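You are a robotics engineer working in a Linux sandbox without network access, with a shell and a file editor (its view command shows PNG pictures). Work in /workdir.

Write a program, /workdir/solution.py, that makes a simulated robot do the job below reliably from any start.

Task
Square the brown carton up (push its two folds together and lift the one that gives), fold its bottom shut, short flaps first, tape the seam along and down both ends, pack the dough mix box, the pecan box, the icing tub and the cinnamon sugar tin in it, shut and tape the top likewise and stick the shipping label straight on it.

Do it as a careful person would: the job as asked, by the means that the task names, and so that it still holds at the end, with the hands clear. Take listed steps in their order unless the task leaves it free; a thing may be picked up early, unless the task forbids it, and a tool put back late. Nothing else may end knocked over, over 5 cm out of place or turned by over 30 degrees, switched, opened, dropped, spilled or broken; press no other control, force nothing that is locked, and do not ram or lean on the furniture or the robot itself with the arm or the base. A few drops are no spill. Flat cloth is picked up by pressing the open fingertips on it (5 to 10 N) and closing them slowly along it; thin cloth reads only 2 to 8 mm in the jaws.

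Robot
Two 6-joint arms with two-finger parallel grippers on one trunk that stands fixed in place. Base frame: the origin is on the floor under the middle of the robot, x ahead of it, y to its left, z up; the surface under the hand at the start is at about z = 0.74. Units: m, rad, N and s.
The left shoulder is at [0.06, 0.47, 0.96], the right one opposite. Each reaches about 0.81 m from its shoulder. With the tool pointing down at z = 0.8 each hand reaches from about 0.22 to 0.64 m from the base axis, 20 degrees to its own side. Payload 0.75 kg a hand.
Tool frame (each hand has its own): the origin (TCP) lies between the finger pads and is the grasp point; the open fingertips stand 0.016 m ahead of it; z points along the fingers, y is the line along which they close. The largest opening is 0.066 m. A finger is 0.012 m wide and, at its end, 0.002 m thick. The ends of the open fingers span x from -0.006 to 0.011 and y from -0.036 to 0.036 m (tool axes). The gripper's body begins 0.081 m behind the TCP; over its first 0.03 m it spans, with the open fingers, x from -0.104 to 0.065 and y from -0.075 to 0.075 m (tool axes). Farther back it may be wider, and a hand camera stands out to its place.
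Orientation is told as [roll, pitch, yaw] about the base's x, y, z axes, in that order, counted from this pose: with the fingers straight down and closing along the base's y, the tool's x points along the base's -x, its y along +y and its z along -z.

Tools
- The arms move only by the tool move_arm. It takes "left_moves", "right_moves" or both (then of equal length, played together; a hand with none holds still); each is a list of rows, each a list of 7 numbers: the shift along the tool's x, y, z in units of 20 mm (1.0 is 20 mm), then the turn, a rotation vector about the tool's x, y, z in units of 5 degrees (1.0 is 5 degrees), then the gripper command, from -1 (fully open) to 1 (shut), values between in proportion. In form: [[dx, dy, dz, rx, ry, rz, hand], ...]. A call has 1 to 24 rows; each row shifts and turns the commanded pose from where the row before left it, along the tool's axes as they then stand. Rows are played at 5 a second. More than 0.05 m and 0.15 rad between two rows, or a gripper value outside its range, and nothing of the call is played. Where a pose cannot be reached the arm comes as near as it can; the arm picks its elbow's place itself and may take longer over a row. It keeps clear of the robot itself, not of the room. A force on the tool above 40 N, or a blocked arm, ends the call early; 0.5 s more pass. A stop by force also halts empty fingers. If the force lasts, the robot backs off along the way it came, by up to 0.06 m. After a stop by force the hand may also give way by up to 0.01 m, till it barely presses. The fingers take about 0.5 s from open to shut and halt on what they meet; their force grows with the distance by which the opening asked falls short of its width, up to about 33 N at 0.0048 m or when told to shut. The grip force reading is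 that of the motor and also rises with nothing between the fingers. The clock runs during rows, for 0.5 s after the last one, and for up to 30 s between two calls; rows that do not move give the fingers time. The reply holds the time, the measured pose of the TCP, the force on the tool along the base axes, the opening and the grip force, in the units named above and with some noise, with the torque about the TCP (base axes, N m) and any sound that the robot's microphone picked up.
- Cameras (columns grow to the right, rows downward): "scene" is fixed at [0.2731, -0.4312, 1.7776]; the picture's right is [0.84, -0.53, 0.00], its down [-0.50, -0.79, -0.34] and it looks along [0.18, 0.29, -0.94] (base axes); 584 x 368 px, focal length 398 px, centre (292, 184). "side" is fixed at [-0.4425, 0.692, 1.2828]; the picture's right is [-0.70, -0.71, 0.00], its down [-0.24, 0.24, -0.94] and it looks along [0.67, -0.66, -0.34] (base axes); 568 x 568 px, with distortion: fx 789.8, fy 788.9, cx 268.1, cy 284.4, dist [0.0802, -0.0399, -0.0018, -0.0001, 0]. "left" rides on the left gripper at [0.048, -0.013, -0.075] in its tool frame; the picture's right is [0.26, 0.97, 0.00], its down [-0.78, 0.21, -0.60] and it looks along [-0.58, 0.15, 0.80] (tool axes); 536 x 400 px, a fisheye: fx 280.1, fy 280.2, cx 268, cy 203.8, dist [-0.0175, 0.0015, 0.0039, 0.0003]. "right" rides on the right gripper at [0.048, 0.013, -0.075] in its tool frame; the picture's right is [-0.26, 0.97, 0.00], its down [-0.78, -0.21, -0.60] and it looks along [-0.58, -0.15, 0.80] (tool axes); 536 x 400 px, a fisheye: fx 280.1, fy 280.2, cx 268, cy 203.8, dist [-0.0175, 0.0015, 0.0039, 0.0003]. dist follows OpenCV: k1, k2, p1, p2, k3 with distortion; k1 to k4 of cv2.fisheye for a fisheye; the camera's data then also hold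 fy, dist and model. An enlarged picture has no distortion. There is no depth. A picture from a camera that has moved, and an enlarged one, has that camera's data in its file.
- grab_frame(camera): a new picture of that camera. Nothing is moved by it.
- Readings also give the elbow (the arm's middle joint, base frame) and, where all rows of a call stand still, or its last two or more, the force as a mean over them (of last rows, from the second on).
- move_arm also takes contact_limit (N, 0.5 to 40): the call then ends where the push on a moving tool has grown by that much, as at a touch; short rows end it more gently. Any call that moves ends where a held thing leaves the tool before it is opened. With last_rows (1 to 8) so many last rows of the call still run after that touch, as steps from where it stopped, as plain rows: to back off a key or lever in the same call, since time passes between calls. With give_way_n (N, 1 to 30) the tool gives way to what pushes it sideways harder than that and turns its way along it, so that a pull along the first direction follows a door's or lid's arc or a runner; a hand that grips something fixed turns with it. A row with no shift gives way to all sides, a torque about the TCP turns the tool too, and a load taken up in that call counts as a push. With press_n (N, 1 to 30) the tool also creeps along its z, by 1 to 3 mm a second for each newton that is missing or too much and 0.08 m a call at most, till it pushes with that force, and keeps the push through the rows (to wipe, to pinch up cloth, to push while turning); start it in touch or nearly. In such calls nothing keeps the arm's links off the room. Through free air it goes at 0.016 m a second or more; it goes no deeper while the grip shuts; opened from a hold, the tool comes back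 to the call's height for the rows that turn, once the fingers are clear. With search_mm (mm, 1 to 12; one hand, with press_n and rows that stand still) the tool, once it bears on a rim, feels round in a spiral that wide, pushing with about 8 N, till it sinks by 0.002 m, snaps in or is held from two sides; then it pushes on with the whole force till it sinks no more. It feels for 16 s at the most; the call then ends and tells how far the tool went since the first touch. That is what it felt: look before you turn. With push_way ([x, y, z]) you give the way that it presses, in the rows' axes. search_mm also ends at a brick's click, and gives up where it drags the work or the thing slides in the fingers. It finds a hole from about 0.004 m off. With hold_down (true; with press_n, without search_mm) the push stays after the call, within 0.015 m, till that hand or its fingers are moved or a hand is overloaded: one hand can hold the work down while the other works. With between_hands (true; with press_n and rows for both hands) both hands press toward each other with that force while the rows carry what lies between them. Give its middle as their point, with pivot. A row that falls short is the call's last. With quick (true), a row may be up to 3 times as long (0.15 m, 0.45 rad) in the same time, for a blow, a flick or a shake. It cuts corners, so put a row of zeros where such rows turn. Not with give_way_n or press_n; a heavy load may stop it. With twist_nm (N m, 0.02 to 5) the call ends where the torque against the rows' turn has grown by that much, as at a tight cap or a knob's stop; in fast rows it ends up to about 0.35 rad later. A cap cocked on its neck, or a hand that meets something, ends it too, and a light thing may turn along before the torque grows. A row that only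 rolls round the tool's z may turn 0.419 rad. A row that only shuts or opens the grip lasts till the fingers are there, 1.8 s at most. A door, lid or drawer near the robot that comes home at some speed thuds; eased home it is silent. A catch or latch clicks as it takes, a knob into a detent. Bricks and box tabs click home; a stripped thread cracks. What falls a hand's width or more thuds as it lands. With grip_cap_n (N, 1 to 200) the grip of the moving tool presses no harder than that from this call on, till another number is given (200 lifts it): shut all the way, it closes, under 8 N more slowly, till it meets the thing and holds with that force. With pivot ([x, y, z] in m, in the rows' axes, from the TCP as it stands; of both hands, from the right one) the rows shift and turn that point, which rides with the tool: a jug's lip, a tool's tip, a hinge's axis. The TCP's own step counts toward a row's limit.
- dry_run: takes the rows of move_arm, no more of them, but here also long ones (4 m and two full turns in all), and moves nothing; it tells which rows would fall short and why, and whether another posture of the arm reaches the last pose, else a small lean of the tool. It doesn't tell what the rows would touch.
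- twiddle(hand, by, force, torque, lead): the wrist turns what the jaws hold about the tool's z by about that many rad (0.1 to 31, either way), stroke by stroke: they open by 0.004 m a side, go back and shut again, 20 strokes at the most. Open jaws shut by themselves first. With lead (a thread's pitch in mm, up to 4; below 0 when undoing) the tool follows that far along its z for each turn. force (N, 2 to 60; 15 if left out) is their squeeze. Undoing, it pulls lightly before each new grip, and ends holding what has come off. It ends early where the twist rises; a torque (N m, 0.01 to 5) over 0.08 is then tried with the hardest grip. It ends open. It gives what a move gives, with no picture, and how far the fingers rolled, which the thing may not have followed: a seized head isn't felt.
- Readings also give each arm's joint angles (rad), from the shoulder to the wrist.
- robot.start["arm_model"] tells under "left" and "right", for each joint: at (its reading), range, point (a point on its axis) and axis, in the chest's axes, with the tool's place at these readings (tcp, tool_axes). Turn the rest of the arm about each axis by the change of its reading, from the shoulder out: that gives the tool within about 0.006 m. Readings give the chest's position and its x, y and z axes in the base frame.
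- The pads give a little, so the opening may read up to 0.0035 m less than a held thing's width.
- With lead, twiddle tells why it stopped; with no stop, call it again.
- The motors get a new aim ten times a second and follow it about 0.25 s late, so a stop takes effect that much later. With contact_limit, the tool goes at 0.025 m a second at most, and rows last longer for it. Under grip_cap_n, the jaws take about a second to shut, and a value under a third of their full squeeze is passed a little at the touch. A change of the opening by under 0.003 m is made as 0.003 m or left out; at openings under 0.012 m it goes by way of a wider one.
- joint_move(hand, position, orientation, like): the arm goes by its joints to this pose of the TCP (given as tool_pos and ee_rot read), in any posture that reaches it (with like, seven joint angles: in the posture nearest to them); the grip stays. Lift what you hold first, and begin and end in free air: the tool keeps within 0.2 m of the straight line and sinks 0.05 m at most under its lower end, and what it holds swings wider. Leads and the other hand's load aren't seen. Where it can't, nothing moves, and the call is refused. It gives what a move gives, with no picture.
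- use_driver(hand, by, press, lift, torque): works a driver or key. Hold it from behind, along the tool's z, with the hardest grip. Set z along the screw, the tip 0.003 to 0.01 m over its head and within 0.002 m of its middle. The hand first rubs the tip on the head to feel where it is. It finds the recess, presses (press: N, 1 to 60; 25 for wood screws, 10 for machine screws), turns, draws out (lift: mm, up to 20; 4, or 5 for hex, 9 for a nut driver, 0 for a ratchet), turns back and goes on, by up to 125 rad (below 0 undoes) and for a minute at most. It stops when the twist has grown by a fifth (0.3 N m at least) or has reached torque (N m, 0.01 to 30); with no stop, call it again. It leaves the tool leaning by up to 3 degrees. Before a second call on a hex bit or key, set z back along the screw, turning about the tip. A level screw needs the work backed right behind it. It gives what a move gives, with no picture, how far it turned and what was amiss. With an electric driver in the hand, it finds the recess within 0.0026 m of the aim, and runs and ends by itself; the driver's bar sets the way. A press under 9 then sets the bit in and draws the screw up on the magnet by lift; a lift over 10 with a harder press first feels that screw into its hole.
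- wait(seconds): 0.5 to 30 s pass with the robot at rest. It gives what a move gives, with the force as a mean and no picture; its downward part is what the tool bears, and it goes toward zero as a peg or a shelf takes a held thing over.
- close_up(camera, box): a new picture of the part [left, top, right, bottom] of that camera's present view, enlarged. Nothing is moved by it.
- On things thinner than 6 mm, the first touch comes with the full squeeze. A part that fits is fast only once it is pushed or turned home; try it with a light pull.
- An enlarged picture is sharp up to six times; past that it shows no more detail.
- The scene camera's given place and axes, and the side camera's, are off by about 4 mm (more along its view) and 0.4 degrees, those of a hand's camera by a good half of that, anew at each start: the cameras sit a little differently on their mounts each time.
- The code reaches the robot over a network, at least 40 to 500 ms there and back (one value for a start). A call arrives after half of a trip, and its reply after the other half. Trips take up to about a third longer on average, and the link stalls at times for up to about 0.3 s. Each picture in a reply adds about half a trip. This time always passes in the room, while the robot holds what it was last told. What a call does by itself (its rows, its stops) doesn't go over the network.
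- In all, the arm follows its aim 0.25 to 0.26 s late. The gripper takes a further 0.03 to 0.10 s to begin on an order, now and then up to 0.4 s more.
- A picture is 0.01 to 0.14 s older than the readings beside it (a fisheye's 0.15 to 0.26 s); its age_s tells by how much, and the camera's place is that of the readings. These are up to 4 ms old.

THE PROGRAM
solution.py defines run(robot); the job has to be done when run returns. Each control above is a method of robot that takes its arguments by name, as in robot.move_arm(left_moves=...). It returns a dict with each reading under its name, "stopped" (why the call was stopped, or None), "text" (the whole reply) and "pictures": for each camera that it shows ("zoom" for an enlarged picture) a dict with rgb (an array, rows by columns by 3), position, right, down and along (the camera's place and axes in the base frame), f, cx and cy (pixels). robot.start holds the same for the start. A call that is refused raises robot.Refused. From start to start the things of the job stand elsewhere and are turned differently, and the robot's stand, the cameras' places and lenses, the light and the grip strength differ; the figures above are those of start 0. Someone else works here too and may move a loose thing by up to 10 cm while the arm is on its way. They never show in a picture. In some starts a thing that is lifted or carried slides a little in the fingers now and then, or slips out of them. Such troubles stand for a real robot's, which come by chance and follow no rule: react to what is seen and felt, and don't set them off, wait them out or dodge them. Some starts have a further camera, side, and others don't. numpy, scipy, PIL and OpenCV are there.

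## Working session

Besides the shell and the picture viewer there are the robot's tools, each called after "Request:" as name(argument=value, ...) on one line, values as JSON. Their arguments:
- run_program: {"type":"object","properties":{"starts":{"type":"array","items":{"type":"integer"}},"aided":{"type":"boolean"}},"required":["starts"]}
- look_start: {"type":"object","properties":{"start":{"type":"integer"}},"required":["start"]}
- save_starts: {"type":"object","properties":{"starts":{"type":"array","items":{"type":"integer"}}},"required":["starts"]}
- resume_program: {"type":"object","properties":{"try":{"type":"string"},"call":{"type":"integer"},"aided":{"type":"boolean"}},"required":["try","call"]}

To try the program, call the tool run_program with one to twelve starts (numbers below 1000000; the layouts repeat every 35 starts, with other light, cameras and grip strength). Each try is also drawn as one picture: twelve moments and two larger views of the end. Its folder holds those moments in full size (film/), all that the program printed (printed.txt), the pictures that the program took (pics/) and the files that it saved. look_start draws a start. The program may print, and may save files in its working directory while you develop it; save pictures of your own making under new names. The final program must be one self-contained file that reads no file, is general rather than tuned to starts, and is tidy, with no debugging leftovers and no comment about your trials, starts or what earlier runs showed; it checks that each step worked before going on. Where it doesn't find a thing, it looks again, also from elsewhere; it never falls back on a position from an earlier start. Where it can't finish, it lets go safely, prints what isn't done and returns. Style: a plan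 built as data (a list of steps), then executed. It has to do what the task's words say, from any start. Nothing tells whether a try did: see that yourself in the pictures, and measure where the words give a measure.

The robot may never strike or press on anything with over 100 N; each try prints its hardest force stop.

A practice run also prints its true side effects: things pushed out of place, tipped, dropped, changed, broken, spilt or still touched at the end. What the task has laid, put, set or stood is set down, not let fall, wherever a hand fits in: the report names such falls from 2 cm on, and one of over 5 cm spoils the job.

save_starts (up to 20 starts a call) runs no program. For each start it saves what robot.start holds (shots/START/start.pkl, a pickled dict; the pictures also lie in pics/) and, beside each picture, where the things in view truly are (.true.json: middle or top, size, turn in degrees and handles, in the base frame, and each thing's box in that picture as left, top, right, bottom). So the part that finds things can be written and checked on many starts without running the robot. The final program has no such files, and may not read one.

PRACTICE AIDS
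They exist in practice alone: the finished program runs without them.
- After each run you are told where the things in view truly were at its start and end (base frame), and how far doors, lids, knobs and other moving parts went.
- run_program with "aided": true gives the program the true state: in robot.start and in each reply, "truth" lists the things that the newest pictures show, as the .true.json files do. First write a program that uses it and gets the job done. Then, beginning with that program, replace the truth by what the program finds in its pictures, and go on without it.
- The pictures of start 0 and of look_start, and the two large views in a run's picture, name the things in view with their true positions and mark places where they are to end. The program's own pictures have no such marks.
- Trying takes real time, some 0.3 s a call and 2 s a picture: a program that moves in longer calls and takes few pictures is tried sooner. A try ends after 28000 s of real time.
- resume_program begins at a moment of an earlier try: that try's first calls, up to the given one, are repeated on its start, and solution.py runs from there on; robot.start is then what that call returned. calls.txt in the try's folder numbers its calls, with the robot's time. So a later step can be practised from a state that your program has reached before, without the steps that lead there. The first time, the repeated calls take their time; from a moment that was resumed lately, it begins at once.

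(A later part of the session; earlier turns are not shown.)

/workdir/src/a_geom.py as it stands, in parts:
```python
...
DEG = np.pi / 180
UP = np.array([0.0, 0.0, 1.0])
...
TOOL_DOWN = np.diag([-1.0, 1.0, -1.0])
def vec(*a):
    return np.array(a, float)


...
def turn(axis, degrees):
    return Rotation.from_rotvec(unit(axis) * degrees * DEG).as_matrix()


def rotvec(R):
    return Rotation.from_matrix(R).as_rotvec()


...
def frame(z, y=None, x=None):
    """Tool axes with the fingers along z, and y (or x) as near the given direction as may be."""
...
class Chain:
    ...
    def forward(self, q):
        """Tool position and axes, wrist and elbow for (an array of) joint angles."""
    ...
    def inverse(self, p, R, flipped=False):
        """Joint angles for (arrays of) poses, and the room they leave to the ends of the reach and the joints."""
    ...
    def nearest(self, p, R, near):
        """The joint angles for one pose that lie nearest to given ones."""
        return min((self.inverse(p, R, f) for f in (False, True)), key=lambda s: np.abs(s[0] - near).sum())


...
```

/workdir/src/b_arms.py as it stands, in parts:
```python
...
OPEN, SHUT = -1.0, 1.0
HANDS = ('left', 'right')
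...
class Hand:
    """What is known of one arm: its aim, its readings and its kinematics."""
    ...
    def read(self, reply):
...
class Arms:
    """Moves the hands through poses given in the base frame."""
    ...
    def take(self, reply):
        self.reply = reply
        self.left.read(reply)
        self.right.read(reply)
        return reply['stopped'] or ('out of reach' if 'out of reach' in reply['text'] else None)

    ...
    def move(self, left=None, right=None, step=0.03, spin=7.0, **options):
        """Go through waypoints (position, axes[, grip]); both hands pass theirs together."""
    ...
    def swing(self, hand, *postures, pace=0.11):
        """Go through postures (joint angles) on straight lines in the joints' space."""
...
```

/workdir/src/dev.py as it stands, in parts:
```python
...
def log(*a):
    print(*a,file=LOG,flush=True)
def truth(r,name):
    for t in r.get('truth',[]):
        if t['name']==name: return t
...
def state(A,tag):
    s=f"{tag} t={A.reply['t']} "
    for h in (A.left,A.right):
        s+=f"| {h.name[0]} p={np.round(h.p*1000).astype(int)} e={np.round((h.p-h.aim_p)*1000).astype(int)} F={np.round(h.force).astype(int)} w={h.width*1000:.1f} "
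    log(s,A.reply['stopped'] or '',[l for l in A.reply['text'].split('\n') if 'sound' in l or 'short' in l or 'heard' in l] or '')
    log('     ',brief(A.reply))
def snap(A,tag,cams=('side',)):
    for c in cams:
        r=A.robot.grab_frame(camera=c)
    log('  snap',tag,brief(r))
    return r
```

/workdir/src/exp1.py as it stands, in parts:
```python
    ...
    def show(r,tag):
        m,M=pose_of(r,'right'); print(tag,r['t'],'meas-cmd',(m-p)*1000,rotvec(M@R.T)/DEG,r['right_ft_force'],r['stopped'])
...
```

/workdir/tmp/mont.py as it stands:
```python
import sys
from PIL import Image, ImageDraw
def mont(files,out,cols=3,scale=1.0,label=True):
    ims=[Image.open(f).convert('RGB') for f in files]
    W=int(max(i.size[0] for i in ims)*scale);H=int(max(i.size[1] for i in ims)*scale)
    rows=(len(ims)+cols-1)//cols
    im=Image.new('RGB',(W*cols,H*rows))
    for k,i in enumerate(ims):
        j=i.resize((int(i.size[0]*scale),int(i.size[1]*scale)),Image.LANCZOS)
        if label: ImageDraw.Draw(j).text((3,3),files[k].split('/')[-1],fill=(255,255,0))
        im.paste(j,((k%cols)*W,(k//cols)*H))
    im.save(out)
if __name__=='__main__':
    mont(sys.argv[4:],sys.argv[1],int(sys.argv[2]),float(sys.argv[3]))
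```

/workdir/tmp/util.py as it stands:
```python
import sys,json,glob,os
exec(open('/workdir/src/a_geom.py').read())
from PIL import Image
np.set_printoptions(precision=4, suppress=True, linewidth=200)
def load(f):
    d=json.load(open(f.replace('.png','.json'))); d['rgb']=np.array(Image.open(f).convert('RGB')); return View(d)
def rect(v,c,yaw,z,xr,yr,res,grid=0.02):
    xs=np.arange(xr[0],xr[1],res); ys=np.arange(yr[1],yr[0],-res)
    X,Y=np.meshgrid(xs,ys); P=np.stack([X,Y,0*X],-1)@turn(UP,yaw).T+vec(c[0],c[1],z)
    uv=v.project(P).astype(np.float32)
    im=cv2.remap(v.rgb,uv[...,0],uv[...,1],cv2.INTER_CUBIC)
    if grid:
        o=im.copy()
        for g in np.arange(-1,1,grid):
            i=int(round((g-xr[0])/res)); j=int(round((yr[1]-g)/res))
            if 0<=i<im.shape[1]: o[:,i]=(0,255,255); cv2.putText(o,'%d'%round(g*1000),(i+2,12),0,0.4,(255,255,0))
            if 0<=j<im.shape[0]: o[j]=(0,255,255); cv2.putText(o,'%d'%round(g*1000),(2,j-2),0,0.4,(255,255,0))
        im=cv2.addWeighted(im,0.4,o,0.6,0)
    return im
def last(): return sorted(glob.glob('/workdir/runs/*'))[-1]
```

```bash
cd /workdir; d=$(ls -d runs/* | tail -1); cat $d/log.txt | sed 's/| l p=[^|]*//' | grep -v snap | sed 's/ K[a-z]*=.*//; s/BOX[^G]*//' | paste -sd' ' | sed 's/tilt[0-9]* /&\n/g' ; python3 tmp/mont.py tmp/a.png 4 0.7 $(ls $d/pics/*zoom.png | tail -11)
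```

```text
at t=10.9 | r p=[ 447 -452  769] e=[-3  4  0] F=[-9  0  2] w=45.0          GUN[0.487, -0.436, 0.769] yaw-3.0 tilt0 
shut t=13.6 | r p=[ 447 -452  769] e=[-3  3  0] F=[-7  0  4] w=22.5          GUN[0.487, -0.436, 0.769] yaw-3.0 tilt0 
lifted t=20.3 | r p=[ 442 -451 1001] e=[ -4  -1 -18] F=[  2  -1 -11] w=21.7          GUN[0.482, -0.438, 0.999] yaw-6.0 tilt5 
waited t=24.1 | r p=[ 442 -451 1003] e=[ -4   0 -16] F=[  4   0 -10] w=21.7          GUN[0.483, -0.438, 1.0] yaw-6.0 tilt5 
[ 62.3328  16.495  107.5878 -90.7159  69.6951 -98.7929] hang t=32.8 | r p=[ 434 -159 1026] e=[-1  0  0] F=[1 2 1] w=21.7          GUN[0.432, -0.193, 1.002] yaw-85.0 tilt93 
above-55 t=34.4 | r p=[ 434 -125  932] e=[-1 -4 -4] F=[ -4 -10  -1] w=21.7          GUN[0.433, -0.164, 0.918] yaw-87.0 tilt92 
down t=36.6 | r p=[ 435 -120  891] e=[0 1 7] F=[-3 -8  8] w=21.7          GUN[0.434, -0.16, 0.881] yaw-86.0 tilt92 
drag t=39.4 | r p=[438 -74 890] e=[ 3 -3  5] F=[ -4 -12   7] w=22.0          GUN[0.437, -0.114, 0.881] yaw-87.0 tilt91 
up t=41.6 | r p=[436 -72 920] e=[  1  -1 -16] F=[  5  12 -13] w=21.7          GUN[0.434, -0.111, 0.907] yaw-87.0 tilt92 
above-35 t=43.5 | r p=[ 436 -143  961] e=[  1   1 -12] F=[  5  13 -10] w=21.7          GUN[0.433, -0.176, 0.935] yaw-88.0 tilt92 
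down t=45.7 | r p=[ 436 -139  934] e=[ 1  4 13] F=[-2 -4 11] w=21.7          GUN[0.435, -0.174, 0.908] yaw-84.0 tilt93 
drag t=48.4 | r p=[439 -97 929] e=[ 5 -3  8] F=[ -4 -11   7] w=22.0          GUN[0.437, -0.132, 0.906] yaw-87.0 tilt91 
up t=50.7 | r p=[436 -97 954] e=[  1  -4 -19] F=[  0   0 -12] w=21.7          GUN[0.432, -0.13, 0.928] yaw-89.0 tilt91 
above-10 t=52.8 | r p=[ 435 -189  980] e=[  1   2 -10] F=[ 6 10 -9] w=21.7          GUN[0.431, -0.209, 0.941] yaw-89.0 tilt90 
down t=55.0 | r p=[ 436 -187  950] e=[ 2  4 12] F=[ 0  0 10] w=21.7          GUN[0.433, -0.207, 0.91] yaw-77.0 tilt91 
drag t=57.8 | r p=[ 439 -144  951] e=[ 5 -2 13] F=[-3 -8 10] w=21.7          GUN[0.436, -0.163, 0.911] yaw-80.0 tilt91 
up t=60.0 | r p=[ 434 -145  972] e=[ -1  -4 -18] F=[  0   0 -12] w=21.7          GUN[0.429, -0.165, 0.934] yaw-102.0 tilt89 
above15 t=62.1 | r p=[ 436 -239  964] e=[ 1  0 -8] F=[  6   9 -11] w=21.7          GUN[0.431, -0.243, 0.919] yaw94.0 tilt88 
down t=64.3 | r p=[ 436 -238  926] e=[1 1 6] F=[1 1 5] w=21.7          GUN[0.432, -0.24, 0.88] yaw90.0 tilt89 
drag t=67.1 | r p=[ 436 -192  924] e=[ 2 -3  4] F=[-4 -8  5] w=21.7          GUN[0.432, -0.193, 0.879] yaw90.0 tilt89 
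up t=69.4 | r p=[ 433 -192  958] e=[ -1  -3 -14] F=[  1   0 -12] w=21.7          GUN[0.428, -0.195, 0.913] yaw95.0 tilt88 
above30 t=71.5 | r p=[ 435 -248  936] e=[  0   1 -10] F=[  7   9 -13] w=21.7          GUN[0.43, -0.242, 0.892] yaw92.0 tilt88 
down t=73.7 | r p=[ 435 -247  898] e=[1 2 4] F=[-2  0  4] w=21.7          GUN[0.431, -0.24, 0.853] yaw90.0 tilt89 
drag t=76.4 | r p=[ 434 -203  897] e=[ 0 -4  3] F=[-5 -7  4] w=21.7          GUN[0.431, -0.194, 0.852] yaw90.0 tilt89 
up t=78.7 | r p=[ 434 -203  933] e=[ -1  -4 -13] F=[  2   2 -14] w=21.7          GUN[0.428, -0.197, 0.888] yaw92.0 tilt88
```

View /workdir/tmp/a.png

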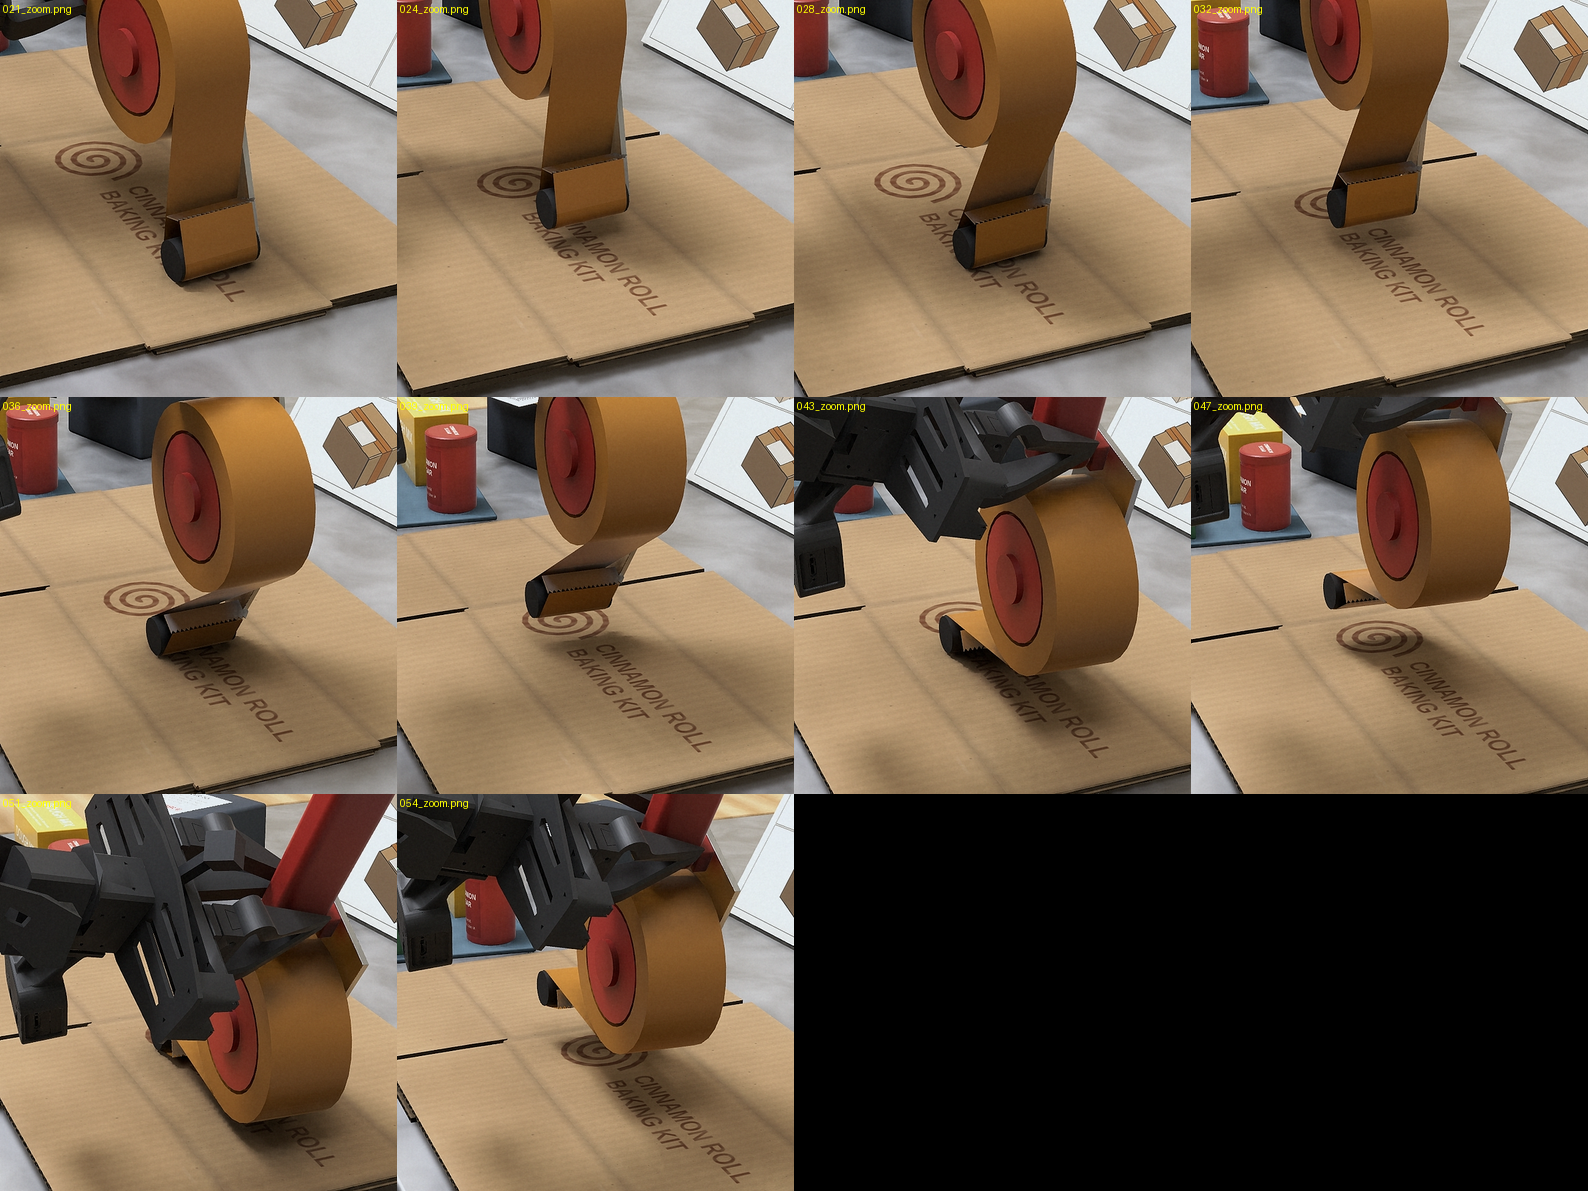

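```bash
cd /workdir
cat > src/exp3.py <<'E'
def run(robot):
    A=Arms(robot); L,R=A.left,A.right
    t=truth(robot.start,'brown carton'); c=np.array(t['centre']); c[2]=0.74
    u=turn(UP,t['yaw'])@vec(-1,0,0); v=np.cross(u,UP)
    def P(a,b,w): return c+a*u+b*v+w*UP
    def lt(p,T):
        Rt=frame(-UP*np.cos(T*DEG)-u*np.sin(T*DEG),x=u); return (p-Rt@vec(0.004,0,0.016),Rt,SHUT)
    def rt(p,T):
        Rt=frame(-UP*np.cos(T*DEG)+u*np.sin(T*DEG),y=u); return (p-Rt@vec(0.004,-0.033,0.016),Rt,OPEN)
    A.move(left=lt(P(0.135,0,0.2),15),right=rt(P(-0.305,-0.02,0.2),27)); state(A,'above')
    A.move(left=lt(P(0.135,0,0.03),15),right=rt(P(-0.305,-0.02,0.03),27)); state(A,'near')
    A.move(left=lt(P(0.135,0,-0.004),15),right=rt(P(-0.305,-0.02,-0.004),27),step=0.01); state(A,'down')
    snap(A,'down',('side','left','right'))
    A.move(left=lt(P(0.118,0,-0.002),15),right=rt(P(-0.280,-0.02,0.0),27),step=0.005); state(A,'push')
    snap(A,'push',('side','left','right'))
    for g,T,s in ((8,15,0),(15,15,0),(25,15,0),(40,20,0.01),(55,30,0.03),(70,40,0.05),(85,48,0.07),(95,48,0.07)):
        A.move(left=lt(P(0.118-s,0,0.002),T),right=rt(P(-0.11-s-0.17*np.cos(g*DEG),-0.02,0.17*np.sin(g*DEG)-0.005),27),step=0.008); state(A,'g%d'%g)
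        snap(A,'g%d'%g)
    A.move(right=rt(P(-0.28,-0.02,0.2),27),step=0.01); state(A,'back')
    snap(A,'back')
    A.take(robot.wait(seconds=10)); state(A,'waited')
    snap(A,'waited',('side','scene'))
E
cat > tmp/show.sh <<'E'
#!/bin/bash
# show.sh cam n cols scale [run]
cd /workdir; d=${5:-$(ls -d runs/* | tail -1)}; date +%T; grep -v snap $d/log.txt | paste -sd'\n' | awk '/^     /{printf " %s\n",$0;next}{printf "%s",$0}' | sed 's/  */ /g'; echo
python3 tmp/mont.py tmp/a.png $3 $4 $(ls $d/pics/*$1.png | tail -$2)
E
chmod +x tmp/show.sh; cat src/a_geom.py src/b_arms.py src/dev.py src/exp3.py > solution.py
```

```text
(no output)
```

Request:
run_program(starts=[24], aided=true)

```text
start 24: the program ran to its end; ended at 35 s after 31 calls; force stops 0; side effects: none; picture: runs/011_start24/film.png
truly, at the start (base frame, m): brown carton middle [0.382, -0.01, 0.742], turned -92.0 degrees; dough mix box middle [0.395, 0.377, 0.779], turned -72.0 degrees; brown carton inside top [0.332, -0.008, 0.828], turned -92.0 degrees; pecan box middle [0.33, 0.262, 0.771], turned -72.0 degrees; icing tub middle [0.302, 0.378, 0.774], turned -75.0 degrees; cinnamon sugar tin middle [0.424, 0.265, 0.78], turned -75.0 degrees; shipping label middle [0.524, 0.175, 0.815], turned -99.0 degrees; brown carton left wall middle [0.383, 0.026, 0.749], turned to 2.0 degrees (shut 90.0, open 0.0); brown carton left bottom flap middle [0.288, 0.029, 0.749], turned to 0.0 degrees (shut 90.0, open 0.0); brown carton front bottom flap middle [0.283, -0.006, 0.742], turned to 0.0 degrees (shut 90.0, open 0.0); packing board middle [0.361, 0.323, 0.742], turned -75.0 degrees; brown carton back wall middle [0.375, -0.179, 0.752], turned to 178.0 degrees (shut 90.0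, open 0.0); brown carton back bottom flap middle [0.277, -0.176, 0.752], turned to 0.0 degrees (shut 90.0, open 0.0); brown carton left top flap middle [0.478, 0.022, 0.749], turned to 0.0 degrees (shut 90.0, open 0.0); brown carton front top flap middle [0.481, -0.013, 0.742], turned to 0.0 degrees (shut 90.0, open 0.0); brown carton back top flap middle [0.474, -0.183, 0.752], turned to 0.0 degrees (shut 90.0, open 0.0)
truly, at the end (base frame, m): brown carton middle [0.405, -0.049, 0.742], turned -99.0 degrees; dough mix box middle [0.395, 0.377, 0.779], turned -72.0 degrees; brown carton inside top [0.356, -0.041, 0.828], turned -99.0 degrees; pecan box middle [0.33, 0.262, 0.771], turned -72.0 degrees; icing tub middle [0.302, 0.378, 0.774], turned -75.0 degrees; cinnamon sugar tin middle [0.424, 0.265, 0.78], turned -75.0 degrees; shipping label middle [0.524, 0.175, 0.815], turned -99.0 degrees; brown carton left wall middle [0.412, -0.006, 0.782], turned to 25.5 degrees (shut 90.0, open 0.0); brown carton left top flap middle [0.506, -0.021, 0.782], turned to 0.0 degrees (shut 90.0, open 0.0); brown carton left bottom flap middle [0.319, 0.01, 0.782], turned to 0.0 degrees (shut 90.0, open 0.0); label feeder middle [0.549, 0.171, 0.777], turned -99.0 degrees; brown carton front top flap middle [0.503, -0.065, 0.742], turned to 0.4 degrees (shut 90.0, open 0.0); brown carton front bottom flap middle [0.308, -0.033, 0.742], turned to 0.1 degrees (shut 90.0, open 0.0); brown carton back wall middle [0.381, -0.201, 0.819], turned to 154.5 degrees (shut 90.0, open 0.0); brown carton back bottom flap middle [0.283, -0.185, 0.819], turned to 0.0 degrees (shut 90.0, open 0.0); brown carton right wall middle [0.373, -0.244, 0.779], turned to 25.5 degrees (shut 90.0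, open 0.0)
truly, parts that move: brown carton left wall turns from 90 (shut) to 0 (open) degrees: 2 at the start, 2 to 90.1 on the way, 25.5 at the end; brown carton left bottom flap turns from 90 (shut) to 0 (open) degrees: 0 at the start, 0 to 0 on the way, 0 at the end; brown carton front bottom flap turns from 90 (shut) to 0 (open) degrees: 0 at the start, 0 to 0.1 on the way, 0.1 at the end; brown carton back wall turns from 90 (shut) to 0 (open) degrees: 178 at the start, 89.9 to 178 on the way, 154.5 at the end; brown carton back bottom flap turns from 90 (shut) to 0 (open) degrees: 0 at the start, 0 to 0 on the way, 0 at the end; brown carton left top flap turns from 90 (shut) to 0 (open) degrees: 0 at the start, 0 to 0 on the way, 0 at the end; brown carton front top flap turns from 90 (shut) to 0 (open) degrees: 0 at the start, 0 to 0.4 on the way, 0.4 at the end; brown carton back top flap turns from 90 (shut) to 0 (open) degrees: 0 at the start, 0 to 0 on the way, 0 at the end
```

```bash
/workdir/tmp/show.sh side 12 4 0.65
```

```text
12:59:42
above t=3.4 | l p=[387 132 954] e=[ 0 6 -2] F=[-9 7 -1] w=0.0 | r p=[ 356 -290 967] e=[ 0 3 -2] F=[10 3 0] w=65.9 BOX[0.382, -0.01, 0.742] yaw-92.0 tilt0 Kbf=0 Ktf=0 Kw=178 fbf=0 ftf=0 lbf=0 ltf=0 lw=2
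near t=5.2 | l p=[389 125 791] e=[2 0 5] F=[2 0 3] w=0.0 | r p=[ 360 -287 806] e=[4 5 7] F=[3 0 4] w=65.9 BOX[0.382, -0.01, 0.742] yaw-92.0 tilt0 Kbf=0 Ktf=0 Kw=178 fbf=0 ftf=0 lbf=0 ltf=0 lw=2
down t=6.5 | l p=[388 125 755] e=[1 0 3] F=[-1 2 4] w=0.0 | r p=[ 359 -288 774] e=[3 4 9] F=[-2 -4 15] w=65.9 BOX[0.382, -0.01, 0.742] yaw-92.0 tilt0 Kbf=0 Ktf=0 Kw=178 fbf=0 ftf=0 lbf=0 ltf=0 lw=2
push t=8.6 | l p=[389 115 755] e=[3 7 0] F=[-7 8 4] w=0.0 | r p=[ 363 -284 774] e=[ 6 -17 4] F=[-15 -23 26] w=65.9 BOX[0.382, -0.012, 0.742] yaw-92.0 tilt0 Kbf=0 Ktf=0 Kw=178 lbf=0 ltf=0 lw=2 rbf=-0 rtf=-0 rw=2
g8 t=10.0 | l p=[390 117 755] e=[ 4 9 -3] F=[-1 5 1] w=0.0 | r p=[ 356 -272 781] e=[-1 -7 -7] F=[ 0 -4 -9] w=65.9 BOX[0.384, -0.01, 0.744] yaw-94.0 tilt1 Kbf=0 Ktf=0 Kw=178 ftf=0 lbf=0 ltf=0 lw=2 rbf=-0 rw=2
g15 t=11.3 | l p=[391 118 755] e=[ 5 9 -3] F=[-3 5 1] w=0.0 | r p=[ 357 -271 802] e=[ 0 -9 -7] F=[-2 -6 -8] w=65.9 BOX[0.384, -0.009, 0.75] yaw-93.0 tilt4 Kbf=0 Ktf=0 Kw=178 ftf=0 lbf=0 ltf=0 lw=2 rbf=-0 rw=2
g25 t=12.8 | l p=[392 119 755] e=[ 6 11 -3] F=[-2 7 2] w=0.0 | r p=[ 360 -266 827] e=[ 2 -15 -9] F=[ -2 -10 -8] w=65.9 BOX[0.386, -0.007, 0.758] yaw-93.0 tilt8 Kbf=0 Ktf=0 Kw=178 ftf=0 lbf=0 ltf=0 lw=2 rbf=-0 rw=2
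g40 t=14.6 | l p=[400 118 755] e=[15 18 -3] F=[2 7 2] w=0.0 | r p=[ 361 -252 866] e=[ 3 -15 -8] F=[ -1 -10 -6] w=65.9 BOX[0.393, -0.006, 0.773] yaw-94.0 tilt15 Kbf=0 Ktf=0 Kw=178 ftf=0 lbf=0 ltf=0 lw=2 rbf=-0 rw=2
g55 t=16.2 | l p=[410 111 755] e=[25 29 -3] F=[ 1 14 5] w=0.0 | r p=[ 369 -250 896] e=[ 11 -25 -7] F=[ -3 -16 -3] w=65.9 BOX[0.404, -0.011, 0.783] yaw-95.0 tilt19 Kbf=0 Ktf=0 Kw=178 lbf=0 ltf=0 lw=2 rbf=-0 rw=2
g70 t=17.7 | l p=[420 94 763] e=[35 29 6] F=[-4 15 14] w=0.0 | r p=[ 358 -210 922] e=[-1 -5 -2] F=[-9 -5 -2] w=65.9 BOX[0.406, -0.035, 0.759] yaw-100.0 tilt1 Kbf=-0 Ktf=-0 Kw=121.8 lbf=0 ltf=0 lw=58.2 rbf=-0 rw=58.2
g85 t=19.4 | l p=[422 70 770] e=[38 23 15] F=[-6 16 21] w=0.0 | r p=[ 360 -188 934] e=[ 0 -6 1] F=[-10 -7 -2] w=65.9 BOX[0.407, -0.059, 0.763] yaw-101.0 tilt2 Kbf=-0 Ktf=-0 Kw=101 fbf=0 lbf=0 ltf=0 lw=79 rbf=-0 rw=79
g95 t=21.3 | l p=[421 70 770] e=[37 22 14] F=[-3 2 1] w=0.0 | r p=[ 360 -164 933] e=[ -1 -12 -1] F=[-7 -9 0] w=65.9 BOX[0.405, -0.06, 0.76] yaw-101.0 tilt4 Kbf=0 Ktf=0 Kw=89.9 fbf=0 lbf=0 ltf=0 lw=90.1 rbf=-0 rw=90.1
back t=24.6 | l p=[421 69 770] e=[37 22 14] F=[-3 2 2] w=0.0 | r p=[ 358 -271 969] e=[ 1 -3 -1] F=[10 5 -1] w=65.9 BOX[0.405, -0.049, 0.742] yaw-99.0 tilt0 Kbf=0 Kw=154.5 fbf=0.1 ftf=0.4 lbf=0 ltf=0 lw=25.5 rw=25.5
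waited t=35.2 | l p=[421 69 770] e=[37 22 15] F=[-1 0 0] w=0.0 | r p=[ 356 -271 968] e=[-1 -4 -1] F=[ 6 4 -1] w=65.9 BOX[0.405, -0.049, 0.742] yaw-99.0 tilt0 Kbf=0 Kw=154.5 fbf=0.1 ftf=0.4 lbf=0 ltf=0 lw=25.5 rw=25.5
```

View /workdir/tmp/a.png

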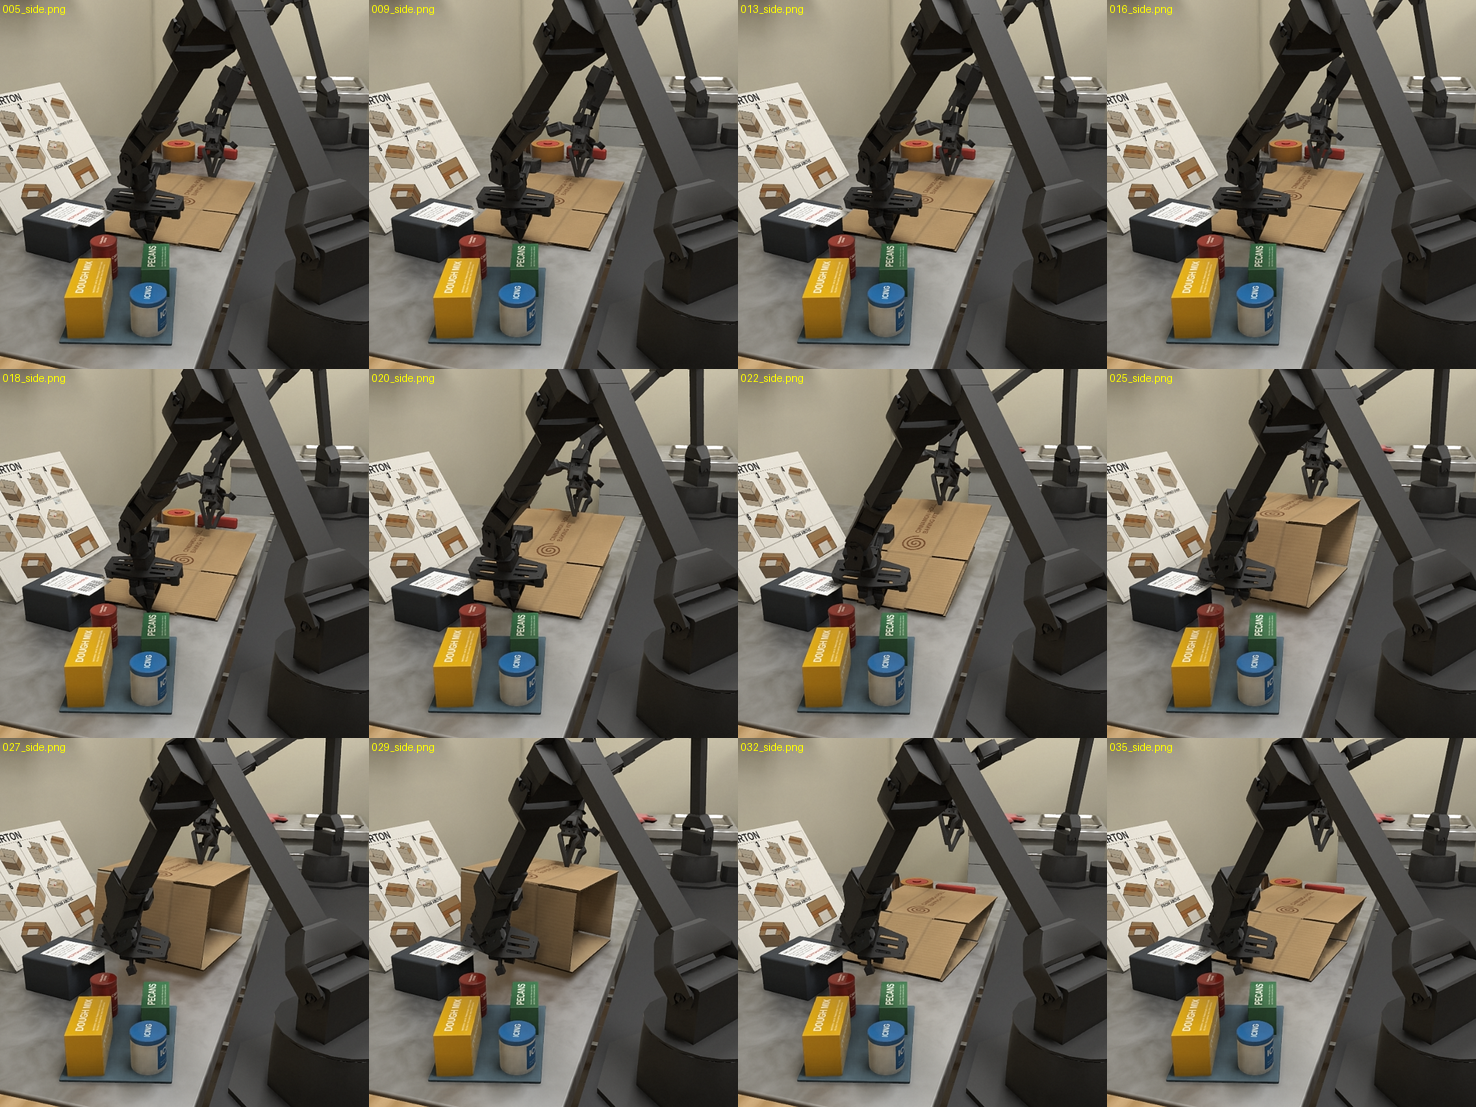

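```bash
cd /workdir
cat > src/exp6.py <<'E'
def run(robot):
    import pickle
    A=Arms(robot); L,R=A.left,A.right
    rng=np.random.default_rng(1); D=[]
    for i in range(70):
        for h,s in ((L,1),(R,-1)):
            while True:
                if i%3==0:
                    p=vec(rng.uniform(0.33,0.5),s*rng.uniform(0.17,0.5),rng.uniform(0.93,1.08))
                    Rt=turn(UP,rng.uniform(-60,60))@turn((0,1,0),-rng.uniform(0,40))@TOOL_DOWN@turn(UP,rng.uniform(-70,70))
                    q,room=h.chain.inverse(p,Rt)
                else:
                    q=h.chain.nearest(h.aim_p,h.aim_R,h.q)[0]+rng.uniform(-1,1,6)*(0.08 if i%3==1 else 0.02); p,Rt,_,_=h.chain.forward(q); room=h.chain.inverse(p,Rt)[1]
                if room>0.15 and q[4]>0.4 and p[2]>0.9: break
            q0=h.q.copy(); st=A.swing(h,q); q1=h.q.copy()
            D.append(dict(h=h.name,q0=q0,cmd=q,q=h.q.copy(),p=h.p,R=h.R,F=h.force,T=np.array(A.reply[h.name+'_ft_torque']),st=st))
    pickle.dump(D,open('D.pkl','wb'))
E
cat src/a_geom.py src/b_arms.py src/dev.py src/exp6.py > solution.py
```

```text
(no output)
```

Request:
run_program(starts=[24], aided=true)

```text
start 24: the program ran to its end; ended at 237 s after 145 calls; force stops 0; side effects: none; picture: runs/012_start24/film.png
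truly, at the start (base frame, m): brown carton middle [0.382, -0.01, 0.742], turned -92.0 degrees; dough mix box middle [0.395, 0.377, 0.779], turned -72.0 degrees; brown carton inside top [0.332, -0.008, 0.828], turned -92.0 degrees; pecan box middle [0.33, 0.262, 0.771], turned -72.0 degrees; icing tub middle [0.302, 0.378, 0.774], turned -75.0 degrees; cinnamon sugar tin middle [0.424, 0.265, 0.78], turned -75.0 degrees; shipping label middle [0.524, 0.175, 0.815], turned -99.0 degrees; brown carton left wall middle [0.383, 0.026, 0.749], turned to 2.0 degrees (shut 90.0, open 0.0); brown carton left bottom flap middle [0.288, 0.029, 0.749], turned to 0.0 degrees (shut 90.0, open 0.0); brown carton front bottom flap middle [0.283, -0.006, 0.742], turned to 0.0 degrees (shut 90.0, open 0.0); packing board middle [0.361, 0.323, 0.742], turned -75.0 degrees; brown carton back wall middle [0.375, -0.179, 0.752], turned to 178.0 degrees (shut 90.0, open 0.0); brown carton back bottom flap middle [0.277, -0.176, 0.752], turned to 0.0 degrees (shut 90.0, open 0.0); brown carton left top flap middle [0.478, 0.022, 0.749], turned to 0.0 degrees (shut 90.0, open 0.0); brown carton front top flap middle [0.481, -0.013, 0.742], turned to 0.0 degrees (shut 90.0, open 0.0); brown carton back top flap middle [0.474, -0.183, 0.752], turned to 0.0 degrees (shut 90.0, open 0.0)
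truly, at the end (base frame, m): brown carton middle [0.382, -0.01, 0.742], turned -92.0 degrees; dough mix box middle [0.395, 0.377, 0.779], turned -72.0 degrees; brown carton inside top [0.332, -0.008, 0.828], turned -92.0 degrees; pecan box middle [0.33, 0.262, 0.771], turned -72.0 degrees; icing tub middle [0.302, 0.378, 0.774], turned -75.0 degrees; cinnamon sugar tin middle [0.424, 0.265, 0.78], turned -75.0 degrees; shipping label middle [0.524, 0.175, 0.815], turned -99.0 degrees; brown carton back wall middle [0.375, -0.179, 0.752], turned to 178.0 degrees (shut 90.0, open 0.0); brown carton back bottom flap middle [0.277, -0.176, 0.752], turned to 0.0 degrees (shut 90.0, open 0.0); brown carton back top flap middle [0.474, -0.183, 0.752], turned to 0.0 degrees (shut 90.0, open 0.0); packing board middle [0.361, 0.323, 0.742], turned -75.0 degrees; brown carton front bottom flap middle [0.283, -0.006, 0.742], turned to 0.0 degrees (shut 90.0, open 0.0); brown carton left wall middle [0.383, 0.026, 0.749], turned to 2.0 degrees (shut 90.0, open 0.0); brown carton left bottom flap middle [0.288, 0.029, 0.749], turned to 0.0 degrees (shut 90.0, open 0.0); brown carton front top flap middle [0.481, -0.013, 0.742], turned to 0.0 degrees (shut 90.0, open 0.0); brown carton left top flap middle [0.478, 0.022, 0.749], turned to 0.0 degrees (shut 90.0, open 0.0)
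truly, parts that move: brown carton left wall turns from 90 (shut) to 0 (open) degrees: 2 at the start, 2 to 2 on the way, 2 at the end; brown carton left bottom flap turns from 90 (shut) to 0 (open) degrees: 0 at the start, 0 to 0 on the way, 0 at the end; brown carton front bottom flap turns from 90 (shut) to 0 (open) degrees: 0 at the start, 0 to 0 on the way, 0 at the end; brown carton back wall turns from 90 (shut) to 0 (open) degrees: 178 at the start, 178 to 178 on the way, 178 at the end; brown carton back bottom flap turns from 90 (shut) to 0 (open) degrees: 0 at the start, 0 to 0 on the way, 0 at the end; brown carton left top flap turns from 90 (shut) to 0 (open) degrees: 0 at the start, 0 to 0 on the way, 0 at the end; brown carton front top flap turns from 90 (shut) to 0 (open) degrees: 0 at the start, 0 to 0 on the way, 0 at the end; brown carton back top flap turns from 90 (shut) to 0 (open) degrees: 0 at the start, 0 to 0 on the way, 0 at the end
```

```bash
cd /workdir; python3 - <<'E'
exec(open('/workdir/tmp/util.py').read())
exec(open('/workdir/src/b_arms.py').read())
import pickle
D=pickle.load(open(last()+'/D.pkl','rb')); st=pickle.load(open('/workdir/shots/24/start.pkl','rb'))
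print([ (i,d['st']) for i,d in enumerate(D) if d['st']])
def jac(c,q):
    p,R,_,_=c.forward(q); J=np.zeros((6,6))
    for j in range(6):
        p1,R1,_,_=c.forward(q+1e-5*np.eye(6)[j]); J[:3,j]=(p1-p)/1e-5; J[3:,j]=rotvec(R1@R.T)/1e-5
    return J
for n in HANDS:
    c=Hand(n,st).chain; d=[x for x in D if x['h']==n and not x['st']]
    E=np.array([x['q']-x['cmd'] for x in d]); tau=np.array([jac(c,x['q']).T@np.r_[x['F'],x['T']] for x in d]); mv=np.array([x['cmd']-x['q0'] for x in d])
    print(n,len(d))
    for j in range(6):
        k=np.polyfit(E[:,j],tau[:,j],1); big=np.abs(mv[:,j])>0.04
        print(j,'k %.1f off %.2f res %.2f'%(k[0],k[1],np.std(tau[:,j]-np.polyval(k,E[:,j]))),'err mrad + %.1f±%.1f  - %.1f±%.1f'%tuple(1000*v for s in (1,-1) for v in (E[big&(mv[:,j]*s>0),j].mean(),E[big&(mv[:,j]*s>0),j].std())), 'small',np.round(1000*E[~big,j][:12]).astype(int))
E
```

```text
[]
left 70
0 k 11.3 off -0.12 res 0.57 err mrad + -0.1±4.0  - 4.1±4.1 small [ 1 -3  9  2  4  0  0 -3  3  0  8  0]
1 k 29.1 off 0.37 res 1.11 err mrad + -5.4±4.4  - 12.2±5.9 small [ -1  12  15  -3   9 -11  -6  14   5  -3   9   0]
2 k 183.6 off -0.62 res 1.97 err mrad + -5.2±5.3  - 13.1±8.0 small [  2  -2  -3  -4  -4 -12 -10  11   0  -5   4   8]
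3 k 2.0 off 0.06 res 0.18 err mrad + -6.2±4.5  - 1.8±6.0 small [ 11   9  -4  -6  -8  -2  -8   9  -1   2  -6 -10]
4 k 35.4 off 0.03 res 1.63 err mrad + -3.6±5.1  - 3.6±3.7 small [ 10 -15   6   0   4   0   2  -1  14  -2   5   2]
5 k 0.6 off 0.00 res 0.05 err mrad + -2.9±6.4  - 7.8±4.4 small [ 1 -4 -8  0 -1  1  6  3 -6  5  4  7]
right 70
0 k 10.2 off 0.16 res 0.52 err mrad + -6.9±4.5  - -0.9±4.9 small [ -4  -1  -9 -12  -2  -8  -3  -2   2  -1   1 -11]
1 k 28.5 off 0.40 res 0.94 err mrad + -10.8±4.5  - 10.2±5.7 small [ 14   2   4  24  -8 -11  -3   5  11   4  -2  16]
2 k 237.2 off -1.72 res 1.85 err mrad + -1.4±5.4  - 15.8±5.1 small [-6 -2  2 23  8 -5  2 12 17  3  6 -2]
3 k 6.1 off -0.04 res 0.27 err mrad + 8.9±4.2  - 19.9±5.2 small [ 9  7 22 15 10 21 17 14  9  7 11 21]
4 k -8.1 off -0.33 res 1.66 err mrad + -7.0±5.2  - 0.3±5.5 small [-1 -6 -3 -6 -8  9  4  3 -6 -6 -1 -3]
5 k -0.3 off -0.00 res 0.04 err mrad + -9.6±6.4  - -2.6±4.8 small [ -5  -4  -4  -3  -4  -7   0  -4 -10  -7  -6 -20]
```

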